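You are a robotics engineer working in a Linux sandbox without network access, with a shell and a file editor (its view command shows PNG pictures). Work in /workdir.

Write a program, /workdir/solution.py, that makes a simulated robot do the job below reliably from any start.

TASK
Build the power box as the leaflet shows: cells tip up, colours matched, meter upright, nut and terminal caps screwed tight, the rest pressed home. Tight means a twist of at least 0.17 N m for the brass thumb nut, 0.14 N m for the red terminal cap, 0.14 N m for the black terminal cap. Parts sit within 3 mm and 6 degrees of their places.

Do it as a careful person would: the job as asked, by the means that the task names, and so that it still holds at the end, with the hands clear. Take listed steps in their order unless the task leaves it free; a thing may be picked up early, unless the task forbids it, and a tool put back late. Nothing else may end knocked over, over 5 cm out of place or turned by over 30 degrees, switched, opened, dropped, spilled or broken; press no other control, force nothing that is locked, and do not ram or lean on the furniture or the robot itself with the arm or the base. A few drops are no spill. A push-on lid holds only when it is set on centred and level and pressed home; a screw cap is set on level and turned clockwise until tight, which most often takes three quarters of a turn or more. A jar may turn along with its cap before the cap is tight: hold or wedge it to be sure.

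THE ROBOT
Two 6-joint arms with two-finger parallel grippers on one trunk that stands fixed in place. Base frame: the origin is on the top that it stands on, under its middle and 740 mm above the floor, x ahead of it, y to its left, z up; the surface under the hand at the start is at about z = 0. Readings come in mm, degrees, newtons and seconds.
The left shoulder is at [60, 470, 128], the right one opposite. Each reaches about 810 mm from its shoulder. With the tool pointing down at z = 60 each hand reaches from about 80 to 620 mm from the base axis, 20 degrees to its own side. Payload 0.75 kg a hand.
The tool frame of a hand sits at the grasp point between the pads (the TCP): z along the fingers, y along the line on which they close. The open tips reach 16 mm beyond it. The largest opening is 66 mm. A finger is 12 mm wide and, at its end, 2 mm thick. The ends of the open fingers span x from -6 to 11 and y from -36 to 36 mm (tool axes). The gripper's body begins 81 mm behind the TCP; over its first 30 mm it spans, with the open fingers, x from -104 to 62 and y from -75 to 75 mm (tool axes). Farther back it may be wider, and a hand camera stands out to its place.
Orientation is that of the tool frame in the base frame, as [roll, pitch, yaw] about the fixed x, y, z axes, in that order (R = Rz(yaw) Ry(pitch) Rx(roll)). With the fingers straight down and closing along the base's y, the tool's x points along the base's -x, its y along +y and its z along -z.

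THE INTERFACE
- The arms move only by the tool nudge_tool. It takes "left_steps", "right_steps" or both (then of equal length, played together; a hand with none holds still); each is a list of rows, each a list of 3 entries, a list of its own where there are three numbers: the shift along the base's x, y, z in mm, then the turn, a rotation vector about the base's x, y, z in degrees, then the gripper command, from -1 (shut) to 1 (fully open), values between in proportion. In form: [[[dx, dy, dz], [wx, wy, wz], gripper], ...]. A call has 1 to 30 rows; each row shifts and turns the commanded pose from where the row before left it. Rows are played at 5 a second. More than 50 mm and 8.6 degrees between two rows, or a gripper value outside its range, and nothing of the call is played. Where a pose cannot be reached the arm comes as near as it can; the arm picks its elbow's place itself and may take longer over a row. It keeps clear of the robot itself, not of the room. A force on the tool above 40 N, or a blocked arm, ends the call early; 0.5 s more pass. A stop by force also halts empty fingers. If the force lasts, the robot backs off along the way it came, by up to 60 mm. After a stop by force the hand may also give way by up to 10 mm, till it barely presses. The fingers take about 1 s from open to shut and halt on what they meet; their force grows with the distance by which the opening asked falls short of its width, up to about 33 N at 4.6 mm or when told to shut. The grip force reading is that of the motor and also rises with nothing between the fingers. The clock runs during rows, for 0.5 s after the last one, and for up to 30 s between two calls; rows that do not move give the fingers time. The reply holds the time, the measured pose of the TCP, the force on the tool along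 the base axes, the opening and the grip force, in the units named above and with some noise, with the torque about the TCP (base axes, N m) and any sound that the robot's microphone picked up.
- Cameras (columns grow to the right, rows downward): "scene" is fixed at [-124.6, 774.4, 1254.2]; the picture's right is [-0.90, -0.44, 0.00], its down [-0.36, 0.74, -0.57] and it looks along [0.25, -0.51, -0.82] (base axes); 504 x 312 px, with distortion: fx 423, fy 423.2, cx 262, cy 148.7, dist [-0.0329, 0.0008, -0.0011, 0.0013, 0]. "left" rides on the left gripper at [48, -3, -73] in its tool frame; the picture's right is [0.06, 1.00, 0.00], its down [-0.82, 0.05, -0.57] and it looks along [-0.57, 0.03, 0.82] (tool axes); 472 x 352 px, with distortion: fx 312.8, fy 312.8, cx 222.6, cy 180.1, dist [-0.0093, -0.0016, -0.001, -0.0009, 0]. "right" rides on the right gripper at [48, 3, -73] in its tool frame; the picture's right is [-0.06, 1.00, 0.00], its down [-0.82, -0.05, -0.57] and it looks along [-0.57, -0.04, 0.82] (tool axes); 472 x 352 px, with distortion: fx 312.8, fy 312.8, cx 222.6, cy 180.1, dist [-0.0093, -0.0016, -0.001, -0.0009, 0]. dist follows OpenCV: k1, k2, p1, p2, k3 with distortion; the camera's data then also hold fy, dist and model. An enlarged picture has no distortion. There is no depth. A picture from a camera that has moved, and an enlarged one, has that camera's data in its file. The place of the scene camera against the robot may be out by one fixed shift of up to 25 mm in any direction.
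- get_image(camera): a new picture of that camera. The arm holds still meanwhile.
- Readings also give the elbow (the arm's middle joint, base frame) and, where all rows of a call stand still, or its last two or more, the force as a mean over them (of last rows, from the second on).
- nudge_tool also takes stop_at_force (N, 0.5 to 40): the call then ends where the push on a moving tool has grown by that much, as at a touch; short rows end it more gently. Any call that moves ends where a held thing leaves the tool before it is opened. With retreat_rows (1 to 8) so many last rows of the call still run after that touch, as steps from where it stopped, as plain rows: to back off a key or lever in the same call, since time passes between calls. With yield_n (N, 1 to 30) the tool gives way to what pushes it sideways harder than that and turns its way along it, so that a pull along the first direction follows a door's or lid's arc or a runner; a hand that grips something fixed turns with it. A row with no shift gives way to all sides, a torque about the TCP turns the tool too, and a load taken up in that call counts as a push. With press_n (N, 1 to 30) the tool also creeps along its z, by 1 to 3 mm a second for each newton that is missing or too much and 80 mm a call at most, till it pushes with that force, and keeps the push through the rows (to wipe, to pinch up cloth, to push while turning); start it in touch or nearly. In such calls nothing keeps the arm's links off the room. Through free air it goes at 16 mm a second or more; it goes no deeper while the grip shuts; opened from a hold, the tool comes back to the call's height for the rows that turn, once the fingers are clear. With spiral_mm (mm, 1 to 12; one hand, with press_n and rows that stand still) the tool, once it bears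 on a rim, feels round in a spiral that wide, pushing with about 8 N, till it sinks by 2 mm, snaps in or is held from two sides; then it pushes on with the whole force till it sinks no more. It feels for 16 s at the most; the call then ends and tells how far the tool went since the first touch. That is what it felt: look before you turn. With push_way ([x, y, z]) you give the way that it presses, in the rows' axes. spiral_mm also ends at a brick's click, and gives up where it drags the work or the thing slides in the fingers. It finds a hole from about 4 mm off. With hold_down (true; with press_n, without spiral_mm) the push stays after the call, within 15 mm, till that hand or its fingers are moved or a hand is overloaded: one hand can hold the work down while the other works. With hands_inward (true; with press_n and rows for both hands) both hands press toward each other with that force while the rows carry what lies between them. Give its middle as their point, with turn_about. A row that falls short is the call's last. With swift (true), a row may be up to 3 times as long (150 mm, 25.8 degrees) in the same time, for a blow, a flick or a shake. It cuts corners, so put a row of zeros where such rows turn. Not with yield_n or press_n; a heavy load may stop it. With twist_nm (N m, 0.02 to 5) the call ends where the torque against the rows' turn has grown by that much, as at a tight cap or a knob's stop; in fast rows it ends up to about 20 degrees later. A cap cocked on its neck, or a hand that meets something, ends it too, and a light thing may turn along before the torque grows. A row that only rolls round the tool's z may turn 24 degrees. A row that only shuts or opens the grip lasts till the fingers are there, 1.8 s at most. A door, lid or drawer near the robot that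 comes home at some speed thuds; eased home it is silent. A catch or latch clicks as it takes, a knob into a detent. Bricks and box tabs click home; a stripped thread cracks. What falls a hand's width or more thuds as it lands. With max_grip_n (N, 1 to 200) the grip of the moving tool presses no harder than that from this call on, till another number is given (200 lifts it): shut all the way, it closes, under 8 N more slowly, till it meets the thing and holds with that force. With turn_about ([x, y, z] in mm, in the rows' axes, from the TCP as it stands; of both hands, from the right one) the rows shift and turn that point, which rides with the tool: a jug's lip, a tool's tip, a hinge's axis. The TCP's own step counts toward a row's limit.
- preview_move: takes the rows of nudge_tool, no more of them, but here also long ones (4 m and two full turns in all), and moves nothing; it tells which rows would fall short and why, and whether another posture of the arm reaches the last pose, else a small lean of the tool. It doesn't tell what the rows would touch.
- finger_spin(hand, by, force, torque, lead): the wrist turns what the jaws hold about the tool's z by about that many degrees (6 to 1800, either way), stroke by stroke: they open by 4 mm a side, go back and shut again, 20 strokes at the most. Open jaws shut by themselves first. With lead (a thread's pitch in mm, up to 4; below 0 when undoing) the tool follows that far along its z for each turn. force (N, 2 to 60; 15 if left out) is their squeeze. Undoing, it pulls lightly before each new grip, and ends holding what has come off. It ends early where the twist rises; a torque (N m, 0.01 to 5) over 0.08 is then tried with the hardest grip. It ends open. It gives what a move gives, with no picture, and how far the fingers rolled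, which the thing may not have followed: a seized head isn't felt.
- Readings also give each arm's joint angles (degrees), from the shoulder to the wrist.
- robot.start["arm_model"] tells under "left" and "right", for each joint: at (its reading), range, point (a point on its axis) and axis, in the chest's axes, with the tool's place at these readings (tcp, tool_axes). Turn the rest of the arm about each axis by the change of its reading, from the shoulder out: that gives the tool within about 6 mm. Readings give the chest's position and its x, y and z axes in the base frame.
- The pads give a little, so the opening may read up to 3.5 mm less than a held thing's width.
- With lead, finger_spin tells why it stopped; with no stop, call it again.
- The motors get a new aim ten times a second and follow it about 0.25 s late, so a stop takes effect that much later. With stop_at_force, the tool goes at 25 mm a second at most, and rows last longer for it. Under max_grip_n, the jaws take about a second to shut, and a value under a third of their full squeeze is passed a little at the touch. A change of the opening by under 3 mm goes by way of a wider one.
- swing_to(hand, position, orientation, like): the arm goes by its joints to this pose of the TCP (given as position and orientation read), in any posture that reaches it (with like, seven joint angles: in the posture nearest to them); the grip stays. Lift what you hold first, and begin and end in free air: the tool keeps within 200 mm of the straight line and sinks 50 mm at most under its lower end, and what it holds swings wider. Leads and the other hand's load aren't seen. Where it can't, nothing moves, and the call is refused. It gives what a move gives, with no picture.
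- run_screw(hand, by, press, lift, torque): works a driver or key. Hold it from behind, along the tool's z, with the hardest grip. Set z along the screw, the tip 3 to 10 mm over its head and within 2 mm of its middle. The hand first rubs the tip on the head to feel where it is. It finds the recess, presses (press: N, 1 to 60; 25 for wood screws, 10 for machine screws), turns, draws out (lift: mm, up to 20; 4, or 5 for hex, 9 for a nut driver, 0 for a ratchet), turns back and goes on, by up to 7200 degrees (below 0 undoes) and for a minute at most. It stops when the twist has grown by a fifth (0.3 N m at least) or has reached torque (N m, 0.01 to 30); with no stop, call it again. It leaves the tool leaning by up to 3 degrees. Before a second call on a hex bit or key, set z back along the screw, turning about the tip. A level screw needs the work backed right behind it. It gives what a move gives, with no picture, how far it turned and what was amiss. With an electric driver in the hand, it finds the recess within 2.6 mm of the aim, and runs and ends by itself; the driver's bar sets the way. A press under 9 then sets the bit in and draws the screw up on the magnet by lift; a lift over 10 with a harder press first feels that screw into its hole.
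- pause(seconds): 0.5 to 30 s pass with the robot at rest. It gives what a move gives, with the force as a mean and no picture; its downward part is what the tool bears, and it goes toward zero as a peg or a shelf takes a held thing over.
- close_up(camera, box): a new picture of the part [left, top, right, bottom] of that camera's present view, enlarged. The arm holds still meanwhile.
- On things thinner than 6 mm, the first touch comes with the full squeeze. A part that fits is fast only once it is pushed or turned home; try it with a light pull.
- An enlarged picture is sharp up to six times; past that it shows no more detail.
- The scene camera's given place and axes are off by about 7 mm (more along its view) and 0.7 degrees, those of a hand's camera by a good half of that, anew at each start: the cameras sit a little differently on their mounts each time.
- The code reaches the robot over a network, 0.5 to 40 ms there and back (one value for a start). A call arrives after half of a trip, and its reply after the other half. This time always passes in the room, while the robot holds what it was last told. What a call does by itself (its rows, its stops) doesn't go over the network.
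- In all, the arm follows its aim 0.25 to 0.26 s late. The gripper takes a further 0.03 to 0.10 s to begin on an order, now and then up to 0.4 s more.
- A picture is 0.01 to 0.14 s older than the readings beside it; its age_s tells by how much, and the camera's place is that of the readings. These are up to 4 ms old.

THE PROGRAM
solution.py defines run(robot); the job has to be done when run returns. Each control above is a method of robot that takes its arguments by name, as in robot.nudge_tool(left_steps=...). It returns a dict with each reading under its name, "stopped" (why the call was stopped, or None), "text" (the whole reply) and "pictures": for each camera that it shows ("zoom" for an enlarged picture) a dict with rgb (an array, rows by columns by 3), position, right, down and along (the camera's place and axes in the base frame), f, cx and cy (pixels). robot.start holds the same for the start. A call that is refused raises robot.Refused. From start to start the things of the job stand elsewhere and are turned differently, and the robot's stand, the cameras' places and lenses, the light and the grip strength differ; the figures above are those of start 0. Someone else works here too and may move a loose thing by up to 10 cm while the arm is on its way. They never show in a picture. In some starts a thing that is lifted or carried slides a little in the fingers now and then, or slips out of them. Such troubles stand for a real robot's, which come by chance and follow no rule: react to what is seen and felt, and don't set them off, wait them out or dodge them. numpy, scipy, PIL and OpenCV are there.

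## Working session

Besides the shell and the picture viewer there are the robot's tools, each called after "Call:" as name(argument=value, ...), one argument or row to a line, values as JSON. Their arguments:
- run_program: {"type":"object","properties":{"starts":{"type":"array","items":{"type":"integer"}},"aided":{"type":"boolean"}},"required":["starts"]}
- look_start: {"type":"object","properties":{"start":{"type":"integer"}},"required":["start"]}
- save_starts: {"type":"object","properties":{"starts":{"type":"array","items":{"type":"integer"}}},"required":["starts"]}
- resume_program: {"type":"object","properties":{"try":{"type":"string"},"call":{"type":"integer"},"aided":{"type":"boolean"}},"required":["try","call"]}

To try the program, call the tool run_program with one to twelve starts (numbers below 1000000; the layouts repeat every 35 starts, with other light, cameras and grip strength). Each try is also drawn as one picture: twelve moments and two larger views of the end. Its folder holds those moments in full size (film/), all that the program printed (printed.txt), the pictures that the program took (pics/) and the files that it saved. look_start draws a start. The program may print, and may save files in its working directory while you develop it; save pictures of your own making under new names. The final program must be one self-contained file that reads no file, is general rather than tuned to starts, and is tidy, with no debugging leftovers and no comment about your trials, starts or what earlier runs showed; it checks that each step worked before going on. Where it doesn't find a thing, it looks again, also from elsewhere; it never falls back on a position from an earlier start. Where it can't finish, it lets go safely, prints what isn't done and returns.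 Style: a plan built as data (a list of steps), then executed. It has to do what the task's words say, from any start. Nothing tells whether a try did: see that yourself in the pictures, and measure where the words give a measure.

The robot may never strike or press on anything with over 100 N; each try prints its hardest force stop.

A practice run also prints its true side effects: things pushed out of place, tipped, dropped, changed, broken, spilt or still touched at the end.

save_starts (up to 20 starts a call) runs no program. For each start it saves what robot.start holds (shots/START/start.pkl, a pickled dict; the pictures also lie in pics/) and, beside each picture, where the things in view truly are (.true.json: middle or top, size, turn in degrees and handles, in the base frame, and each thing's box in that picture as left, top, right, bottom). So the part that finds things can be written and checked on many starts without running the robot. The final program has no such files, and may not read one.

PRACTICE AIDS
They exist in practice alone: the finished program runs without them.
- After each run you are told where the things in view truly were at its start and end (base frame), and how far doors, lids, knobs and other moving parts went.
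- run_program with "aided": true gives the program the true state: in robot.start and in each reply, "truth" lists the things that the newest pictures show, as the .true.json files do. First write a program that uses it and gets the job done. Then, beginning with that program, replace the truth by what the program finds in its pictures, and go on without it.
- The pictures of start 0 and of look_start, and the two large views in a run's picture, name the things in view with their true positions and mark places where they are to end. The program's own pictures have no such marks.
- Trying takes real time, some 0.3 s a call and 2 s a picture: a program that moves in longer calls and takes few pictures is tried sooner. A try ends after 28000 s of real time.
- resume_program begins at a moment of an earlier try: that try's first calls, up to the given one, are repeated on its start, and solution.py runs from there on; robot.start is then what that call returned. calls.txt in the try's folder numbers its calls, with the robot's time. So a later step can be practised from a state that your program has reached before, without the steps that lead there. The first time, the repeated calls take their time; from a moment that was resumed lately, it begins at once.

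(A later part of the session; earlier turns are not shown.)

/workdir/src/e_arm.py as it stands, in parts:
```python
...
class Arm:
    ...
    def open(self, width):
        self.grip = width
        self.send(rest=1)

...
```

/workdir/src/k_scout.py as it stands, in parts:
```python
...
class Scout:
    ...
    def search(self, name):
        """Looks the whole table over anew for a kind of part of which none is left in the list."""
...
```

```bash
cd /workdir && cat > ent.py <<'EOF'
import re,sys,glob,numpy as np
num=lambda s:[float(x) for x in re.findall(r'-?\d+\.?\d*',s)]
rows=[]
for f in sorted(glob.glob(f'runs/{sys.argv[1]}*/log.txt')):
    L=open(f).read().split('\n');part=None;pushed=g=None
    for i,l in enumerate(L):
        if '=====' in l: part=l.split('=====')[1].split(None,1)[1]
        if ' SUNK ' in l: tap=int(re.search(r'SUNK [a-z ]+ (\d+)',l)[1]);pushed=num(l[l.index('['):])[:6]
        if ' pushed ' in l: pushed=num(l[l.index('['):])[:6]
        if ' gauge view' in l: g=num(l.split('view')[1])
        if ' entered ' in l:
            e=num(l[l.index('['):])[:6];t=L[i+1]
            tr=num(t[t.index('['):t.index(']')]) if 'TRUTH' in t else None
            rows.append((f.split('start')[1].split('/')[0],l.split()[0],part,tap,pushed,g,e,tr,re.search(r'tilt (\d+)',t)[1] if tr else None,l[l.rindex('['):]))
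if __name__=='__main__':
  last=None
  for s,c,part,tap,p,g,e,tr,tilt,h in rows:
    ok=tr and abs(tr[2])<2 and np.hypot(*tr[:2])<2
    odd=np.hypot(*e[:2])>3.5 or np.hypot(*e[3:5])>8 or (tr and not ok and part not in('nut',)) or (e[2]>5 and 'cap' not in part and part!='nut')
    key=(s,part,ok,round(e[2]/4))
    if odd and key!=last: print(s,c,part,tap,'pushed',p[:3],'view',int(g[0]),g[1],'d',g[2:5],g[6],'entered',e[:5],'T',tr,tilt,h)
    last=key if odd else None
EOF
./py ent.py 026 | cut -c1-200; sed -n '/^class Portrait/,$p' src/d_vision.py
```

```text
0 231 cell 0 pushed [-1.6, -0.9, 1.0] view 145 0.66 d [-1.17, -0.42, 0.25] -5.83 entered [1.9, 4.4, 1.4, 4.6, -2.4] T [-0.48, -0.11, 0.0] 0 []
0 379 cell 9 pushed [-3.4, -3.2, 1.2] view 177 0.59 d [-1.25, -0.58, 0.08] -8.83 entered [2.2, 4.0, 2.2, 7.5, -4.4] T [-0.5, -1.11, 0.0] 4 []
0 486 cell 0 pushed [-5.7, -3.8, 1.4] view 205 0.58 d [-1.08, -0.25, 0.08] -11.17 entered [2.3, 4.4, 3.4, 7.8, -6.8] T [-1.57, -1.62, 0.0] 5 []
0 528 cell 2 pushed [-0.3, 3.4, 1.6] view 216 0.66 d [-0.5, -0.58, 0.08] -1.5 entered [1.6, 4.1, 2.0, 0.6, -0.6] T [0.48, 1.34, 0.0] 5 []
0 547 cell 3 pushed [-1.9, 1.4, 0.8] view 220 0.61 d [-0.92, -0.83, 0.0] -3.5 entered [1.8, 3.5, 2.1, 2.0, -2.3] T [-0.53, 0.36, 1.0] 2 []
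1 253 cell 0 pushed [1.3, 0.1, 2.6] view 145 0.41 d [0.67, 0.42, -0.17] 1.5 entered [3.1, -1.7, 2.7, -0.8, -1.1] T [-0.27, -0.46, 0.0] 1 []
1 282 cell 0 pushed [-0.3, -1.3, 1.2] view 156 0.54 d [-0.75, 1.13, 0.08] -4.0 entered [5.0, -1.2, 1.8, -1.1, -3.7] T [1.03, 0.39, 0.0] 2 []
1 426 cell 10 pushed [5.8, -3.4, 3.6] view 178 0.55 d [-0.17, 1.21, 0.08] 2.33 entered [5.2, -0.6, 3.4, 1.9, 1.3] T [4.09, -0.39, 3.0] 8 []
1 478 cell 0 pushed [-2.9, -2.7, 1.0] view 193 0.49 d [-0.17, 1.04, 0.04] -3.67 entered [1.3, -3.8, 1.1, -2.4, -2.7] T [0.1, -0.67, 0.0] 1 []
1 555 cell 0 pushed [-1.5, -2.7, 0.3] view 215 0.55 d [-0.25, 0.75, -0.04] 0.5 entered [-1.7, -3.1, 1.0, -1.6, 0.9] T [-0.12, -0.82, 0.0] 0 []
10 185 cell 0 pushed [2.0, -5.9, 1.3] view 110 0.57 d [-0.33, -0.17, 0.0] -1.83 entered [1.8, -3.9, 1.6, 0.9, 0.1] T [0.5, -1.12, 0.0] 4 []
10 204 cell 1 pushed [1.7, -5.7, 1.7] view 114 0.56 d [-0.58, -0.12, -0.04] -1.33 entered [1.9, -4.1, 2.1, 1.4, -0.4] T [0.48, -2.12, 0.0] 5 []
10 543 cell 0 pushed [0.8, -3.2, 0.3] view 210 0.82 d [-1.0, 1.29, 0.08] 3.5 entered [-0.0, -0.8, 0.4, 1.4, 2.5] T [1.5, -1.59, 0.0] 4 []
11 276 cell 0 pushed [-1.3, -3.3, 1.1] view 175 0.62 d [0.42, 0.58, -0.08] 0.17 entered [-2.0, -2.9, 1.0, -0.1, 0.0] T [-0.52, -0.02, 0.0] 3 []
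11 329 cell 1 pushed [15.0, -10.6, 8.4] view 191 0.6 d [-1.42, 0.75, 0.37] 14.0 entered [3.2, -3.1, 10.1, 7.6, 11.8] T [5.51, -3.78, 14.0] 21 []
11 784 cell 0 pushed [-5.1, -2.3, 1.2] view 303 0.43 d [0.75, 0.42, -0.0] -3.0 entered [-2.9, -2.2, 0.9, -0.6, -2.3] T [-1.96, 0.19, 0.0] 6 []
11 1130 relay 0 pushed [1.6, 2.7, 8.7] view 404 0.88 d [0.42, -0.17, -0.04] 0.17 entered [0.7, 3.2, 10.3, 0.1, -0.1] T [1.07, 3.22, 10.95] 1 []
2 177 cell 0 pushed [-2.7, -1.5, 1.6] view 114 0.6 d [0.42, -0.83, -0.13] 0.83 entered [-2.6, -2.9, 2.4, -1.1, 1.2] T [0.0, -1.0, 0.0] 0 []
2 289 cell 0 pushed [-1.9, 2.5, 1.5] view 153 0.53 d [-1.0, -1.46, 0.21] -5.67 entered [4.3, -0.4, 2.9, -1.4, -5.1] T [0.0, 0.0, 0.0] 1 []
2 393 cell 8 pushed [-0.1, 2.8, 6.9] view 171 0.49 d [-1.25, -1.33, 0.25] -2.33 entered [2.4, 0.5, 7.6, -0.5, -2.5] T [2.0, -1.0, 0.0] 5 []
2 411 cell 9 pushed [-2.2, 4.4, 7.9] view 175 0.5 d [-2.25, -1.29, 0.21] -6.17 entered [3.8, 0.2, 9.2, -3.0, -6.0] T [1.0, -1.0, 0.0] 3 []
2 431 cell 10 pushed [-2.4, 5.1, 9.0] view 179 0.53 d [-2.17, -1.29, 0.25] -5.67 entered [3.3, 0.9, 10.3, -2.9, -5.4] T [1.0, -1.0, 0.0] 3 []
2 452 cell 11 pushed [-0.7, 3.9, 10.3] view 183 0.57 d [-1.75, -1.17, 0.21] -3.0 entered [2.8, 1.8, 11.3, -1.9, -3.0] T [2.46, -0.6, 0.0] 6 []
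2 509 cell 0 pushed [-1.8, 1.7, -0.5] view 196 0.49 d [-1.08, -1.04, 0.21] -6.83 entered [4.7, -3.0, 0.9, -2.9, -6.3] T [-0.52, 0.45, 0.0] 2 []
2 721 cell 1 pushed [-1.5, 2.5, 1.4] view 235 0.51 d [-1.25, -1.17, 0.21] -6.17 entered [4.0, -2.7, 2.3, -3.1, -5.2] T [-0.52, 0.45, 0.0] 0 []
3 425 cell 8 pushed [2.4, -4.6, 12.1] view 210 0.67 d [0.25, 0.79, -0.08] 0.17 entered [2.2, -4.2, 12.2, -0.6, -0.5] T [-11.2, -9.67, 12.0] 14 []
3 438 cell 9 pushed [2.5, 1.1, 15.3] view 214 0.69 d [0.08, 0.58, -0.0] 0.0 entered [2.4, 1.5, 15.6, 0.4, -0.0] T [-12.46, -4.73, 15.0] 14 []
4 195 cell 0 pushed [-1.8, -2.7, 1.1] view 124 0.62 d [-0.58, -0.17, 0.08] -9.83 entered [2.3, 5.9, 2.5, 8.5, -4.2] T [-1.5, -1.09, 0.0] 3 []
4 228 cell 2 pushed [-1.7, -2.4, 1.1] view 130 0.6 d [-0.0, -0.17, 0.0] -6.17 entered [1.1, 3.3, 3.3, 5.3, -3.2] T [-0.5, -1.11, 2.0] 3 []
4 555 cell 0 pushed [1.7, -1.5, 0.0] view 207 0.61 d [-0.33, 0.29, 0.08] -5.67 entered [-3.6, 2.0, 0.5, 2.9, 3.7] T [0.46, -0.57, 0.0] 0 []
4 973 relay 1 pushed [-3.0, -1.6, 8.3] view 322 0.68 d [0.42, -0.79, -0.0] -0.33 entered [-3.8, -2.0, 8.5, 0.4, -0.7] T [-5.57, -1.67, 9.95] 1 []
4 1068 relay 6 pushed [-0.2, -1.0, 4.1] view 342 0.65 d [0.75, -0.96, 0.0] -0.67 entered [-0.6, -0.7, 4.5, 0.4, -1.1] T [-7.57, -1.63, 9.95] 2 []
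5 295 cell 0 pushed [-3.4, 2.9, 0.9] view 174 0.82 d [-0.25, 0.83, 0.04] 1.0 entered [-3.4, 2.2, 0.8, -0.3, -1.2] T [-1.77, 1.98, 1.0] 6 []
5 460 cell 11 pushed [-1.8, 4.8, 13.3] view 198 0.64 d [-0.42, 0.5, 0.29] 0.5 entered [-2.1, 4.5, 13.6, -0.4, -0.3] T [3.94, -1.54, 18.0] 16 []
5 598 cell 0 pushed [-1.1, 0.3, 2.4] view 249 0.68 d [-0.92, 0.87, 0.25] 4.83 entered [0.6, 5.6, 1.7, 5.3, -0.4] T [-0.35, 1.11, 0.0] 1 []
5 1359 black cap 0 pushed [1.2, -0.8, 3.1] view 487 0.54 d [-0.42, 0.54, -0.08] 9.67 entered [0.2, -0.1, 4.1, -0.9, 8.7] T None None []
6 262 cell 0 pushed [-2.0, -2.3, 2.3] view 178 0.58 d [-0.83, 0.04, 0.08] -8.67 entered [2.8, 4.7, 3.3, 6.6, -4.1] T [-1.0, 0.0, 0.0] 0 []
6 333 cell 4 pushed [-1.0, 0.8, 1.6] view 194 0.62 d [-0.0, 0.46, -0.04] -3.67 entered [0.5, 4.0, 1.8, 2.9, -1.7] T [-1.0, 1.0, 0.0] 2 []
6 380 cell 7 pushed [-2.6, -3.2, 0.4] view 204 0.58 d [-0.5, 0.25, -0.04] -8.83 entered [1.1, 4.9, 1.6, 7.7, -4.0] T [-2.0, -1.0, 0.0] 5 []
6 446 cell 0 pushed [-0.5, -1.0, 0.5] view 224 0.63 d [0.33, 0.71, 0.0] -4.17 entered [3.1, 2.5, 0.7, 1.8, -2.9] T [0.0, 1.0, 0.0] 0 []
6 595 plate 0 pushed [0.7, -0.1, 0.6] view 275 0.61 d [-0.92, 0.21, 0.37] -1.5 entered [-0.4, 0.7, 3.9, -0.2, 0.3] T [0.0, 0.0, 2.95] 0 []
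6 789 yellow fuse 0 pushed [0.9, -0.8, -1.6] view 327 0.64 d [0.17, 0.75, 0.08] -7.33 entered [3.6, -0.6, -0.2, 0.0, -7.2] T [-1.0, -1.0, 0.0] 3 ['snap']
6 822 relay 0 pushed [1.0, -0.4, -1.4] view 338 0.29 d [-8.25, -0.08, 0.0] 24.83 entered [-2.5, -1.1, 5.8, -0.4, 25.4] T [0.0, 0.0, -0.05] 1 ['snap']
6 907 charger 0 pushed [-0.5, 0.5, 2.3] view 366 0.82 d [0.08, -0.25, -0.13] -0.0 entered [-0.1, 0.9, 2.0, 0.3, -0.4] T [0.0, -1.0, 2.0] 1 ['snap']
7 372 cell 7 pushed [0.9, -2.6, -2.9] view 194 0.56 d [1.67, -0.75, -0.04] -6.5 entered [-4.3, -5.7, -1.8, -4.3, 4.4] T [1.76, 0.19, 1.0] 3 []
7 394 cell 8 pushed [0.1, -1.9, 0.7] view 198 0.43 d [-8.83, -0.67, -0.29] -0.67 entered [-6.3, -6.2, 6.3, -0.3, 0.8] T [5.0, 3.27, 18.0] 8 []
7 412 cell 9 pushed [-0.1, 1.3, 5.6] view 202 0.66 d [1.0, -0.5, -0.12] -0.17 entered [0.2, 2.5, 5.8, -0.1, 0.3] T [12.81, 11.93, 18.0] 8 []
7 431 cell 10 pushed [-0.3, 2.8, 8.7] view 206 0.65 d [1.0, -0.58, -0.17] 0.33 entered [0.3, 4.6, 8.7, 0.5, 0.2] T [26.76, 0.51, 0.0] 1 []
7 501 cell 0 pushed [-1.9, -1.1, 1.2] view 232 0.62 d [1.08, -0.67, 0.04] -3.33 entered [-5.1, -1.2, 0.6, -1.2, 3.5] T [-0.15, -0.39, 0.0] 2 []
7 638 cell 11 pushed [-8.1, -5.5, 1.7] view 256 0.45 d [-10.0, -1.08, -0.21] 6.67 entered [-9.6, -4.0, 8.7, 3.1, -5.3] T [-1.77, -1.93, 16.0] 14 []
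7 722 cell 0 pushed [1.3, -1.9, 1.7] view 283 0.56 d [0.08, -0.63, 0.13] -6.83 entered [-4.3, 1.5, 2.1, 2.7, 5.6] T [-0.25, -0.8, 0.0] 1 []
7 1347 charger 0 pushed [-0.5, 3.2, -2.2] view 452 0.78 d [-2.08, 0.12, -1.71] -1.0 entered [-0.2, 4.7, 0.5, 0.6, -1.8] T [-0.6, 0.23, 1.0] 2 ['snap']
8 421 cell 0 pushed [-0.2, -0.0, 1.8] view 202 0.63 d [-0.08, 1.29, 0.08] 3.67 entered [-0.8, 3.6, 2.4, 2.6, 1.7] T [1.0, 0.0, 0.0] 2 []
8 696 relay 0 pushed [-0.6, -0.8, -0.5] view 280 0.62 d [0.08, 0.88, 0.0] 10.5 entered [-5.0, -0.0, -0.1, -0.1, 10.7] T [0.45, -0.2, -0.05] 1 ['snap']
9 275 cell 0 pushed [-0.2, 0.0, 0.7] view 188 0.61 d [-0.5, 0.17, 0.21] -5.0 entered [-0.6, 5.2, 1.4, 5.1, 0.6] T [-0.0, 0.0, 0.0] 1 []
9 505 cell 0 pushed [-1.7, -0.4, -2.9] view 248 0.64 d [-0.42, -0.08, -0.04] -2.0 entered [-3.9, 0.4, -2.1, 0.4, 2.2] T [-1.0, -1.0, 0.0] 1 []
9 541 cell 0 pushed [-5.5, -2.3, 0.6] view 262 0.52 d [0.08, -0.71, 0.08] -11.5 entered [5.7, 1.9, 2.1, 3.5, -9.4] T [-2.0, -1.0, 1.0] 5 []
9 869 relay 0 pushed [1.0, 0.9, -1.2] view 350 0.5 d [0.5, -0.42, -0.08] 28.17 entered [-11.2, 0.5, 1.0, -0.1, 28.3] T [0.0, 0.0, -0.05] 0 ['snap']
class Portrait:
    """What a picture shows of a body, pinned to its surface, so that the body can be followed into later pictures."""

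    def __init__(self, view, shape, T, others):
        middle, eye = apply(T, shape.middle), view.camera[:3, 3]
        pixels = square(view.project(middle), 45, shape.radius * view.scale(middle) / 42)
        rays = view.rays(pixels)
        depth, _, owner = render([(shape, T), *others], eye, rays.reshape(-1, 3))
        away, nearest = ndimage.distance_transform_edt(owner.reshape(rays.shape[:2]) != 0, return_indices=True)
        depth = depth.reshape(away.shape)[tuple(nearest)]
        keep = (away < 1.5) & np.isfinite(depth) & view.shows(pixels.reshape(-1, 2)).reshape(away.shape)
        self.view, self.pixels, self.scale = view, pixels[keep], view.scale(middle)
        self.points = apply(inv(T), eye + rays[keep] * depth[keep, None])

    def likeness(self, view, guess, blur, every=1):
        """A function that tells for an array of poses how well, from -1 to 1, the view shows the body there."""
        some = np.flatnonzero(view.shows(view.project(apply(guess, self.points))))[::every]
        if len(some) < 20:
            return lambda poses: np.zeros(len(poses))
        points, then = self.points[some], sample(grain(self.view, blur * self.scale), self.pixels[None, some]).ravel()
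        field = grain(view, blur * view.scale(apply(guess, points.mean(0))))

        def score(poses):
            now = sample(field, view.project(points @ poses[:, :3, :3].swapaxes(1, 2) + poses[:, None, :3, 3]))
            return unit(now.reshape(len(poses), -1)) @ unit(then)
        return score


def climb(score, start, steps):
    """Goes uphill from a start by ever smaller steps along the axes and between them; gives the top and its height."""
    ways = np.array([way for way in itertools.product((0, 1, -1), repeat=len(start)) if np.abs(way).sum() < 3]) * steps
    size = 1.0
    while size > 0.1:
        heights = score(start + ways * size)
        start, size = start + ways[heights.argmax()] * size, size if heights.argmax() else size / 2
    return start, heights.max()


def trace(portraits, view, guess, grip):
    """The pose to which a body has slid or swivelled about the y axis of a grip, and its likeness there."""
    def poses(changes):
        T = np.tile(np.eye(4), (len(changes), 1, 1))
        T[:, :3, :3], T[:, :3, 3] = Rotation.from_rotvec(changes[:, 3:], degrees=True).as_matrix(), changes[:, :3]
        return grip @ T @ inv(grip) @ guess

    def judge(blur, every):
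        scores = [portrait.likeness(view, guess, blur, every) for portrait in portraits]

        def merit(changes):
            sizes = (changes / usual) ** 2
            return (np.mean([score(poses(changes)) for score in scores], 0)
                    - 0.025 * np.log1p(sizes).sum(1) - 0.002 * sizes[:, 1::2].sum(1))
        return merit

    usual, coarse, fine = np.array([2, 1, 1, 1.5, 4, 3]), judge(0.5, 3), judge(0.25, 2)
    grid = np.array(list(itertools.product(range(-9, 10), [0], (-4, 0, 4), [0], range(-40, 41, 4), [0])), float)
    change, likeness = max((climb(fine, start, usual / 3) for start in (np.zeros(6), grid[coarse(grid).argmax()])),
                           key=lambda top: top[1])
    return poses(change[None])[0], likeness
```

```bash
cd /workdir && for s in 0 1 2 3 4 5 6 7 8 9 10 11; do echo "== $s"; grep -E -A1 'INSPECT (nut|red cap|black cap)' runs/026_start$s/log.txt | grep -E 'INSPECT' | cut -c1-120 | sed 's/ *[0-9.]* *INSPECT//'; grep -E -B1 'CHECKED' runs/026_start$s/log.txt | grep -v '^--' | cut -c1-170; done
```

```text
== 0
 745 nut view 293 0.46 153 [0.3 -0.1 6.2 | -1.1 -2.0 0.0]
 815 nut view 302 0.48 102 [0.1 -0.7 0.5 | -2.6 -1.9 -5.1]
1256 red cap view 450 0.31 152 [-0.1 0.6 4.8 | 1.9 2.0 2.5]
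1308 red cap view 458 0.34 150 [-0.8 -0.4 0.6 | -2.0 0.7 -0.8]
1356 black cap view 473 0.29 152 [0.1 0.4 5.0 | 3.7 -0.4 -0.9]
1409 black cap view 481 0.31 152 [-0.8 -0.8 1.4 | -7.0 4.6 1.0]
== 1
 619 nut view 238 0.33 104 [0.2 0.4 6.2 | 2.5 -1.3 8.0]
 684 nut view 247 0.3 103 [-0.4 0.3 -0.3 | 2.0 2.7 0.1]
1122 red cap view 389 0.77 135 [-1.3 -0.4 10.0 | -2.0 7.0 -0.2]
1170 red cap view 397 0.42 153 [-0.7 -1.5 2.1 | -7.5 3.9 -0.9]
1219 black cap view 412 0.32 220 [-1.4 0.7 7.3 | 6.2 6.8 0.1]
1266 black cap view 420 0.28 150 [-0.2 -0.6 0.1 | 2.2 -0.2 0.1]
 986  996.7   STUDY knob view 344 0.66 0.47 known 1.0 best knob 0.47 [-0.05 -0.06  2.05  0.02  0.66 97.4 ] [357.9 -26.2 117.9 | -0.5 0.4 3.8]
 986  996.7   CHECKED [0.1 -0.1 2.1 | -0.3 -0.4 7.4]
== 2
 856 nut view 276 0.4 104 [0.5 -0.1 6.3 | 0.3 -3.3 -5.0]
 933 nut view 285 0.24 103 [0.1 -0.1 0.5 | -2.4 1.8 -0.1]
2515 red cap view 1151 0.27 139 [1.8 -0.4 4.6 | -2.6 -10.5 2.4]
== 3
 728 nut view 308 0.42 103 [-0.0 -0.2 5.8 | -0.6 -0.6 0.0]
 803 nut view 317 0.29 154 [0.2 0.2 7.5 | 0.2 -1.7 -6.6]
== 4
 713 nut view 255 0.38 105 [-0.1 -0.0 5.5 | -0.7 -0.6 1.7]
 794 nut view 265 0.35 103 [-0.3 -0.5 0.4 | -1.3 0.4 3.7]
2458 red cap view 1342 0.36 148 [-0.3 0.5 7.7 | 2.8 -1.8 8.4]
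2509 red cap view 1350 0.26 147 [0.7 1.0 2.9 | 5.4 -4.7 1.1]
3370 black cap view 2027 0.28 152 [-0.1 0.1 4.2 | 1.6 -0.6 3.9]
3428 black cap view 2035 0.26 152 [-0.3 -1.8 2.1 | -8.6 1.5 -3.0]
== 5
 742 nut view 297 0.38 102 [-0.5 0.2 5.8 | -0.0 4.3 9.4]
 809 nut view 306 0.37 102 [0.1 0.1 0.6 | 0.5 0.2 2.9]
1269 red cap view 470 0.78 135 [1.3 0.0 11.1 | 1.0 -6.6 0.1]
1322 red cap view 478 0.37 152 [1.6 -0.5 1.9 | -1.5 -8.6 -1.7]
1363 black cap view 490 0.27 147 [-0.4 -0.5 4.4 | -0.9 -0.6 -1.3]
1414 black cap view 498 0.26 152 [0.3 -0.4 -0.1 | -0.6 -3.3 0.2]
== 6
 629 nut view 288 0.41 104 [0.4 0.2 6.4 | 1.3 -2.6 7.9]
 696 nut view 297 0.39 102 [0.5 -0.2 -0.1 | 0.2 -3.0 0.2]
1235 red cap view 450 0.3 153 [-0.2 0.6 4.4 | 3.3 2.2 -6.3]
1292 red cap view 458 0.4 152 [-0.4 -1.6 1.9 | -8.3 2.2 -0.5]
1504 black cap view 505 0.29 153 [-0.4 -0.9 4.2 | -2.6 3.8 0.1]
1548 black cap view 513 0.33 152 [-0.5 -1.4 1.3 | -7.7 1.5 0.3]
== 7
1037 nut view 365 0.41 103 [-0.1 -0.3 5.7 | -1.9 0.1 4.9]
1113 nut view 374 0.49 104 [0.3 -0.2 -0.1 | 0.2 -1.5 3.6]
1511 red cap view 511 0.28 146 [-1.6 -0.5 5.9 | -0.5 8.4 2.2]
1568 red cap view 520 0.36 148 [-1.1 -0.7 2.7 | -2.1 8.0 8.5]
1627 black cap view 537 0.46 135 [1.2 -1.0 9.1 | -6.1 -7.0 0.3]
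1686 black cap view 545 0.31 148 [-0.5 -0.5 -0.9 | -0.1 3.4 5.3]
== 8
 491 nut view 227 0.34 106 [-0.5 0.1 6.9 | 0.4 5.0 -4.5]
 564 nut view 236 0.35 103 [0.1 -0.1 0.7 | -0.3 -1.1 1.3]
 966 red cap view 371 0.51 165 [-0.3 0.5 8.9 | 5.7 4.5 3.0]
1015 red cap view 379 0.42 152 [-0.6 -1.1 4.1 | -2.3 1.6 -6.3]
1576 black cap view 772 0.3 161 [0.1 1.4 7.3 | 8.9 0.7 4.7]
1629 black cap view 780 0.3 153 [-0.6 -1.6 0.9 | -7.8 2.8 1.2]
 316  302.3   STUDY cell view 170 0.78 0.48 known 1.0 best cell 0.56 [-0.42  0.21 -0.24  0.42  0.71 79.26] [318.4 121.8 20.2 | -0.4 0.6 -9.8]
 316  302.3   CHECKED [-0.1 -0.7 -0.2 | -0.5 -0.1 4.3]
== 9
 645 nut view 297 0.36 105 [0.4 0.2 5.4 | 0.0 -0.6 -0.1]
 720 nut view 306 0.35 104 [0.7 -0.5 -0.1 | -2.8 -2.3 8.2]
1135 red cap view 441 0.34 122 [-0.9 0.8 6.4 | 1.9 8.6 6.5]
1180 red cap view 449 0.27 151 [-1.0 -0.4 1.2 | -1.4 4.1 5.8]
== 10
 611 nut view 236 0.38 151 [-0.4 -0.4 7.8 | -4.4 0.8 -7.2]
 677 nut view 245 0.43 102 [-0.1 0.2 0.6 | 0.6 1.5 -3.1]
1075 red cap view 374 0.32 144 [0.9 1.7 5.9 | 9.0 -3.9 -5.1]
1116 red cap view 381 0.34 145 [1.1 -0.7 3.9 | 0.4 2.0 3.3]
1152 red cap view 387 0.44 148 [-0.5 -1.0 4.0 | -4.1 -0.7 -7.5]
1265 black cap view 417 0.28 111 [-0.8 -1.2 7.9 | -10.3 4.9 0.2]
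1319 black cap view 425 0.3 153 [0.2 0.9 0.8 | 7.4 -1.1 -0.0]
1158 1187.3   STUDY red cap view 388 0.61 0.33 known 1.0 best red cap 0.39 [  -0.18    1.71   -1.15   -3.58   -5.21 -177.31] [306.7 -33.2 118.0 | -0.1 1.1 1.0]
1158 1187.3   CHECKED [0.2 -2.3 -1.0 | -3.2 0.3 2.6]
== 11
 881 nut view 340 0.37 105 [0.1 0.3 6.2 | 0.3 -1.8 -3.7]
 949 nut view 349 0.32 103 [0.6 -0.7 0.9 | -3.7 -2.8 -9.0]
1615 red cap view 586 0.79 135 [-0.3 -1.1 10.3 | -4.7 2.6 -0.1]
1663 red cap view 594 0.16 148 [0.8 -1.0 4.9 | -1.5 -2.0 -3.9]
2740 black cap view 1422 0.11 147 [-0.1 -0.2 5.9 | 0.3 -0.5 0.0]
```

```bash
cd /workdir && cat src/c_parts.py && cat v.py && ./py v.py 4 026_0:450,458,481 026_4:1350,2035 026_8:379 026_9:449 026_11:594,1422 026_2:285 026_3:317 026_10:387
```

```text
# ---------------------------------------------------------------- the kit (origin of each part: middle of its underside)

WOOD, CARD, WHITE, GREY, BLACK = (165, 132, 92), (175, 165, 130), (220, 215, 200), (150, 147, 140), (38, 37, 35)
RED, BLUE, YELLOW, GREEN, OLIVE = (175, 42, 36), (45, 88, 175), (200, 165, 32), (40, 130, 75), (74, 85, 50)
ORANGE, COPPER, BRASS, SMOKE = (210, 108, 42), (130, 68, 32), (130, 98, 20), (105, 98, 78)

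CELL_PLACES = [(x, y) for x in (-51, -77, -25) for y in (27, -27)]
FUSE_PLACES = {"red": (6, RED), "blue": (27, BLUE), "yellow": (48, YELLOW)}

BASE = Shape(
    box(0, 0, 210, 122, 0, 12, BLACK, 1.5), box(0, 0, 192, 102, 12, 20, GREY, 1.5),
    *[disc(x, y, 25.3, 20, 37.5, BLACK, 0, [disc(x, y, 19.2)]) for x, y in CELL_PLACES],
    *[disc(x, 0, 6, 20, top, None, 1) for x, top in ((-81, 97), (-51, 106), (-21, 97))],
    *[box(x, -27, 12, 33, 20, 32, colour, 0, [box(x, -27, 4, 25)]) for x, colour in FUSE_PLACES.values()],
    *[box(x, 26, 25, 25, 20, 32, BLACK, 0, [box(x, 26, 17, 17)]) for x in (11, 44)],
    box(80, 0, 13, 59, 20, 32, BLACK, 0, [box(80, 0, 5, 51)]))
HOOD = Shape(
    box(0, 0, 200, 110, 0, 100, SMOKE, 0, [box(0, 0, 194, 104)]),
    box(0, 0, 200, 110, 100, 104, OLIVE, 0, [disc(74, y, 29.3) for y in (-28, 28)]),
    disc(36, 0, 6, 104, 116, None, 0.8), disc(-70, -30, 22, 104, 107, RED, 0.3), disc(-70, 30, 22, 104, 107, BLACK, 0.3),
    *[disc(-70, y, 6, 107, 119, BRASS, 1) for y in (-30, 30)],
    box(0, 0, 12, 80, 123, 136, BLACK, 2), *[box(0, y, 10, 10, 104, 123, BLACK, 1) for y in (-35, 35)])
TRAY = Shape(
    box(0, 0, 194, 184, 0, 5, CARD),
    *[disc(x, y, 25.3, 5, 22.5, GREY, 0, [disc(x, y, 20)]) for x in (-23, -73) for y in (-20, 25, 70)],
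    *[box(56, y, 33, 12.5, 5, 17, GREY, 0, [box(56, y, 25, 4)]) for y in (-4.5, 32.5, 69.5)],
    box(48.5, -64, 59, 13.5, 5, 17, GREY, 0, [box(48.5, -64, 51, 5)]))
CELL = Shape(disc(0, 0, 18, 0, 54, GREEN), disc(0, 0, 18, 54, 63, WHITE), disc(0, 0, 18, 63, 64, GREEN, 0.8),
             disc(0, 0, 8.6, 64, 65, None))
PLATE = Shape(box(0, 0, 80, 60, 0, 8, ORANGE, 0.3, [disc(x, 0, 7.4) for x in (-30, 0, 30)]),
              *[box(0, y, 68.5, 8.2, 8, 8.1, COPPER) for y in (-22, 22)])
NUT = Shape(disc(0, 0, 25, 5, 15, BRASS, 0.5, [disc(0, 0, 7)]), disc(0, 0, 14, 0, 5, BRASS, 0, [disc(0, 0, 7)]))
WIDER_NUT = Shape(disc(0, 0, 29.6, 5, 16, BRASS, 0, [disc(0, 0, 8.8)]), disc(0, 0, 16, 0, 5, BRASS))
RELAY = Shape(box(0, 0, 25, 25, 10, 36, BLACK, 1.6), box(0, 0, 16, 16, 0, 10, None, 0.5),
              box(0, 0, 16.8, 16.8, 36, 36.1, WHITE, 0, [box(0, 0, 14.2, 14.2)]))
CHARGER = Shape(box(0, 0, 16, 66, 12, 13.5, GREY), box(0, 0, 10, 64, 13.5, 55, GREY), box(0, 0, 4, 50, 0, 12, GREEN, 0.3),
                *[box(0, 6.27 * i, 16, 1.9, 13.5, 55, GREY) for i in range(-5, 6)])
KNOB = Shape(disc(0, 0, 22, 0, 15.3, ORANGE, 0.3), disc(0, 0, 17.5, 15.3, 18, ORANGE))
METER = Shape(disc(0, 0, 36, 13.5, 26, WHITE, 1.2), disc(0, 0, 28, 0, 13.5, None, 0.5),
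              disc(0, 0, 31.8, 26, 26.1, BLACK, 0, [box(0, 8.5, 40, 30)]))
OUTLET = Shape(disc(0, 0, 36, 13.5, 26, BLUE, 1.2), disc(0, 0, 28, 0, 13.5, None, 0.5),
               *[box(0, y, 14.6, 5.9, 26, 26.1, WHITE) for y in (-4.7, 4.7)],
               *[box(0, y, 12.6, 3.8, 26.1, 26.2, BLACK) for y in (-4.7, 4.7)])


def fuse_shape(colour):
    return Shape(box(0, 0, 9, 29, 12, 33, colour, 1), box(0, 0, 3, 24, 0, 12, None))


def cap_shape(colour):
    return Shape(disc(0, 0, 24, 0, 17, colour, 0.3), disc(0, 0, 19, 17, 20, colour))


exec(open('/workdir/dev.py').read())
ims=[]
for a in sys.argv[2:]:
    r,ns=a.split(':');ov=not ns.endswith('n');ims+=show(r.replace('_','_start'),[int(n) for n in ns.rstrip('n').split(',')],ret=True,overlay=ov)
c=int(sys.argv[1]);sheet(ims,c,w=min(1400,472*c))
```

View /tmp/a.png

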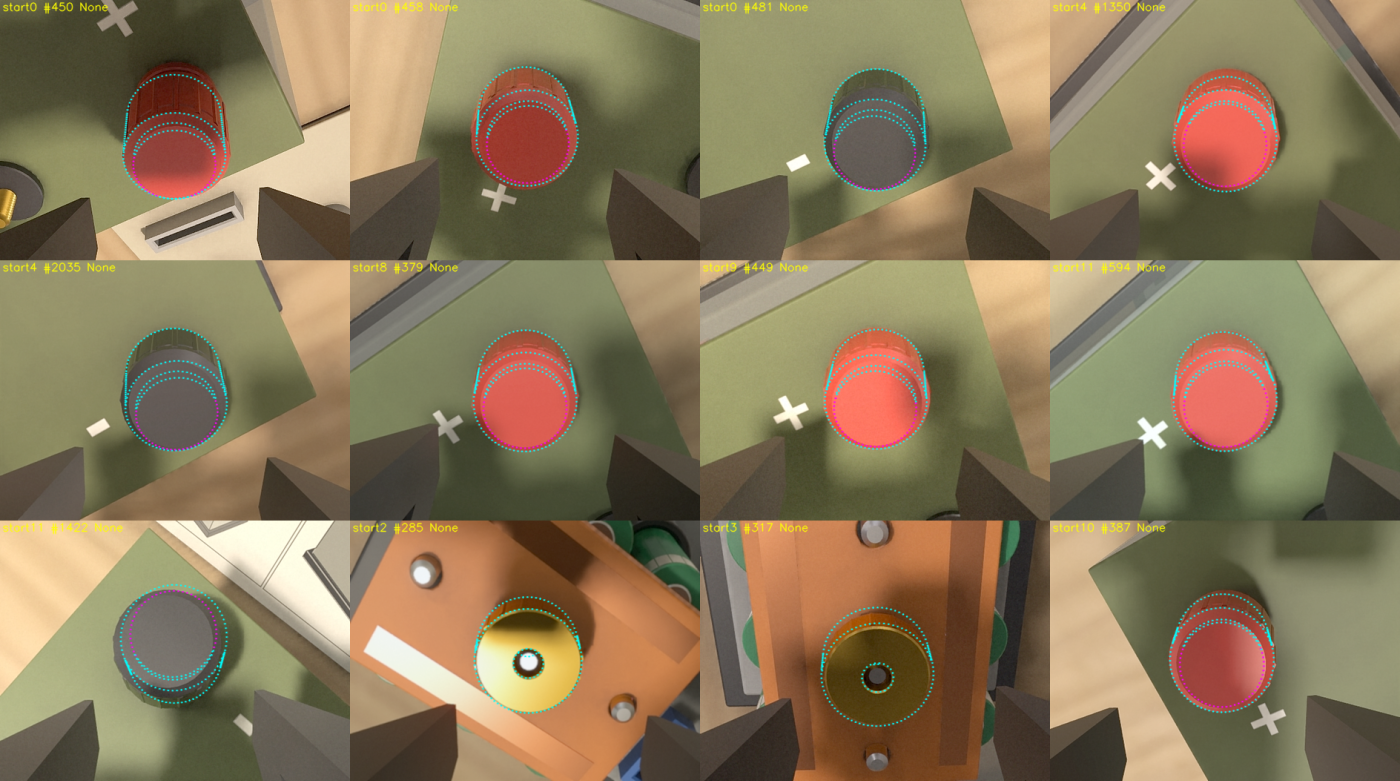

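```bash
cd /workdir && cat > rng <<'EOF'
#!/bin/bash
# rng RUN_START from to : log by call numbers; Q=1 drops calls
f=/workdir/runs/${1/_/_start}/log.txt
awk -v a=$2 -v b=$3 '$1>=a&&$1<=b' $f | sed -E 's/ +(left|right) joints allow[^]]*\]//g; s/> nudge_ \{.(l|r)(eft|ight)_steps.: /> \1{/; s/ \/? ?stops so far.*//; s/ +/ /g; s/^ ?([0-9]+) [0-9.]+ /\1 /' | awk '/ settle /{s=1;next} s&&/ > /&&!/STOP|heard/{s=0;next} {s=0;print}' | grep -v -E "${X:-witness}" | awk -v q=${Q:-0} '!(q&&/ > /&&!/STOP|heard/)' | cut -c1-${W:-170}
EOF
chmod +x rng; X='twist' ./rng 026_10 1060 1120
```

```text
1060 sight view 370 0.78 96 [ 0.03 -0.2 0.39 0.23 -0.04 0.23] [236.8 -74.7 10.9 | -0.7 -0.1 -179.8]
1065 over [-0.2 0.0 21.2 | -0.1 0.4 -0.3] [0. 0.] 9.0
1066 > r{4} [306.5 -46.9 149.51] F [-3.6 -6.3 -0.8] M [0.25, -0.06, 0.01] w 23.6 32.3 
1066 sink 14.24 left 1.03 bearing -0.39
1066 SUNK red cap 0 4.0 [0.2 -0.1 8.0 | 1.3 -0.3 -0.4]
1067 > r{2} [305.59 -47.13 146.26] F [0.1 2.6 4.7] M [-0.08, -0.15, 0.02] w 23.6 31.9 
1067 pushed 4.0 [1.2 0.4 4.7 | 1.7 -0.6 -0.2] 0.38
1068 > r{2} [305.48 -47.13 146.26] F [-0.9 -2.7 4.6] M [0.42, -0.01, 0.02] w 23.6 31.6 
1068 pushed 4.0 [1.3 0.4 4.7 | 1.7 -0.6 -0.1] 2.76
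1069 > r{1} [305.59 -47.23 146.46] F [ 4.8 10.2 1.6] M [-0.29, 0.07, 0.05] w 23.6 32.1 
1070 gauge view 371 0.84 [ 0.33 -0.5 -0.33 0.13 -3.33 -1.13]
1071 sight view 372 0.78 116 [-0.4 -0.17 0.3 0.17 0.05 0.17] [236.4 -74.8 11.2 | -0.9 -0.1 -179.6]
1071 entered [0.1 0.5 4.7 | -0.5 2.0 0.3] []
1072 > r{1} [305.59 -47.13 146.56] F [2.2 4.5 0.6] M [-0.28, 0.05, 0.02] w 28.6 0.0 
1073 > r{5} [299.9 -56.65 191.28] F [ 1. 2.1 -7. ] M [0.29, -0.06, 0.01] w 28.6 0.1 
1074 sight view 373 0.75 94 [ 0.24 -0.18 0.3 -0.32 -0.16 -0.45] [236.7 -75.0 11.5 | -0.6 0.0 179.9]
1075 INSPECT red cap view 374 0.32 144 [0.9 1.7 5.9 | 9.0 -3.9 -5.1]
1075 travel right [ 60.02 26.86 61.45 2.5 89.17 -160. ] level 0 0 slack 4.1
1076 > r{22} [306.03 -47.9 175.06] F [-3.8 -8.3 -1.3] M [-0.11, -0.05, -0.03] w 31.7 0.0 
1077 sight view 375 0.39 178 [ 2.94 0.79 1.54 -0.4 1.15 -1.37] [236.8 -73.3 14.6 | -0.2 -1.1 178.6]
1077 travel right [ 59.36 28.37 59.57 3.29 90.46 -159.25] level 0 0 slack 4.88
1078 > r{2} [308.39 -46.44 171.88] F [ -8.8 -16.2 -6.3] M [0.2, -0.23, 0.03] w 31.7 0.0 
1079 sight view 376 0.35 171 [-1.03 1.58 -0.61 -0.07 0.2 1.05] [235.9 -73.2 14.3 | -0.1 -1.3 179.6]
1080 > r{1} [307.62 -44.53 167.59] F [11.3 18.7 3.3] M [-0.13, 0.17, 0.01] w 31.7 0.0 
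1081 > r{3} [307.97 -44.88 152.02] F [2.8 4.3 4.7] M [-0.29, 0.11, 0.03] w 31.7 0.0 
1084 > r{1} [308.13 -45.3 146.82] F [-5.1 -9.8 -0.3] M [0.19, -0.2, -0.06] w 23.6 31.9 
1085 stroke 0 322.65 w 23.6 Mz 0.04 h 5.03 [ 2.22 1.39 27.14]
1086 > r{1} [307.38 -44.52 146.74] F [-2.1 -2.4 1.5] M [-0.19, 0.26, 0.03] w 31.5 0.1 
1087 > r{15} [307.47 -46.03 143.6 ] F [-4. -7.2 -3.4] M [0.27, -0.05, -0.03] w 31.5 0.0 
1088 sight view 377 0.56 196 [ 2.17 1. 0.96 -0.29 0.47 -0. ] [237.2 -72.7 16.0 | 0.2 -1.8 179.6]
1094 > r{1} [309.6 -43.53 147.1 ] F [-4.6 -7.4 0.2] M [-0.08, 0.03, 0.03] w 23.2 32.0 
1095 > r{1} [309.8 -43.23 146.98] F [2.3 4.2 4.8] M [-0.27, 0.3, 0.02] w 23.2 31.7 
1097 > r{1} [311.19 -39.78 147.94] F [3.6 8.5 5.4] M [-0.62, 0.16, 0.05] w 23.2 32.0 
1098 > r{1} [310.75 -39.8 148.49] F [-5.7 -7.2 1.8] M [-0.15, -0.24, 0.04] w 23.2 32.1 
1099 > r{1} [310.67 -39.84 148.91] F [ -6.6 -10.2 0.1] M [0.32, -0.17, 0.04] w 23.2 32.0 
1100 > r{1} [310.57 -39.86 149.45] F [-0.9 -0.5 1.8] M [-0.2, 0.11, 0.06] w 23.2 32.0 
1101 stroke 1 325.03 w 23.2 Mz 0.04 h 4.13 [-0.24 -0.28 31.19]
1102 > r{1} [311.66 -43.02 151.28] F [ -8.2 -15.4 -4.3] M [0.21, -0.22, 0.01] w 32.2 0.1 
1103 > r{15} [327.18 -48.86 151.67] F [10. 7.9 6. ] M [-0.22, 0.14, -0.06] w 31.7 0.1 
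1104 sight view 378 0.15 131 [-1.7 8.23 -2.43 -0.04 -0.08 -0.63] [235.4 -63.7 13.5 | 0.3 -1.7 179.0]
1110 > r{1} [308.39 -42.91 148.23] F [ 8.1 4.6 16.6] M [-0.39, -0.15, -0.02] w 0.0 24.6 
1111 > r{1} [319.34 -52.22 148.6 ] F [ 9.4 -2.5 16.5] M [0.23, 0.06, 0.02] w 30.2 0.1 
1111 TROUBLE the fingers missed the red cap
1112 > r{4} [297.16 -42.66 172.96] F [-4. -6.8 -3. ] M [0.0, -0.07, -0.03] w 32.0 0.0 
1112 travel right [57.83 17. 75.17 6.15 73.82 -0.6 ] level 0 0 slack 4.23
1113 > r{23} [301.78 -50.7 180.63] F [ 9.6 15.1 4.3] M [-0.25, 0.12, 0.07] w 40.0 0.1 
1114 sight view 379 0.4 114 [-1.64 1.12 -2.89 0.05 0.37 2.25] [236.1 -74.3 13.6 | 0.2 -2.2 -178.2]
1115 sight view 380 0.54 152 [-1.55 12.16 2.17 -0.38 -0.14 -0.44] [234.6 -62.3 15.8 | 0.6 -2.0 -178.6]
1116 INSPECT red cap view 381 0.34 145 [1.1 -0.7 3.9 | 0.4 2.0 3.3]
1116 travel right [ 60.79 31.27 52.41 2.5 93.8 -160. ] level 0 0 slack 8.32
1117 > r{22} [304.72 -30.06 185.12] F [ -9.6 -18.2 -7.7] M [0.27, -0.05, -0.03] w 32.0 0.1 
1118 sight view 382 0.35 176 [-1.28 2.68 0.66 -0.47 0.22 -1.49] [232.1 -58.6 17.0 | 1.0 -2.3 179.9]
1118 travel right [ 61.08 32.04 53.75 2.47 92.22 -158.22] level 0 0 slack 8.92
1119 > r{2} [304.37 -25.76 178.26] F [ 7. 12.8 5.3] M [-0.17, 0.19, 0.05] w 32.0 0.1 
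1120 sight view 383 0.35 140 [ 1.57 -3.4 0.12 -0.39 -0.31 -1.2 ] [233.6 -61.1 16.9 | 1.4 -1.9 178.7]
```

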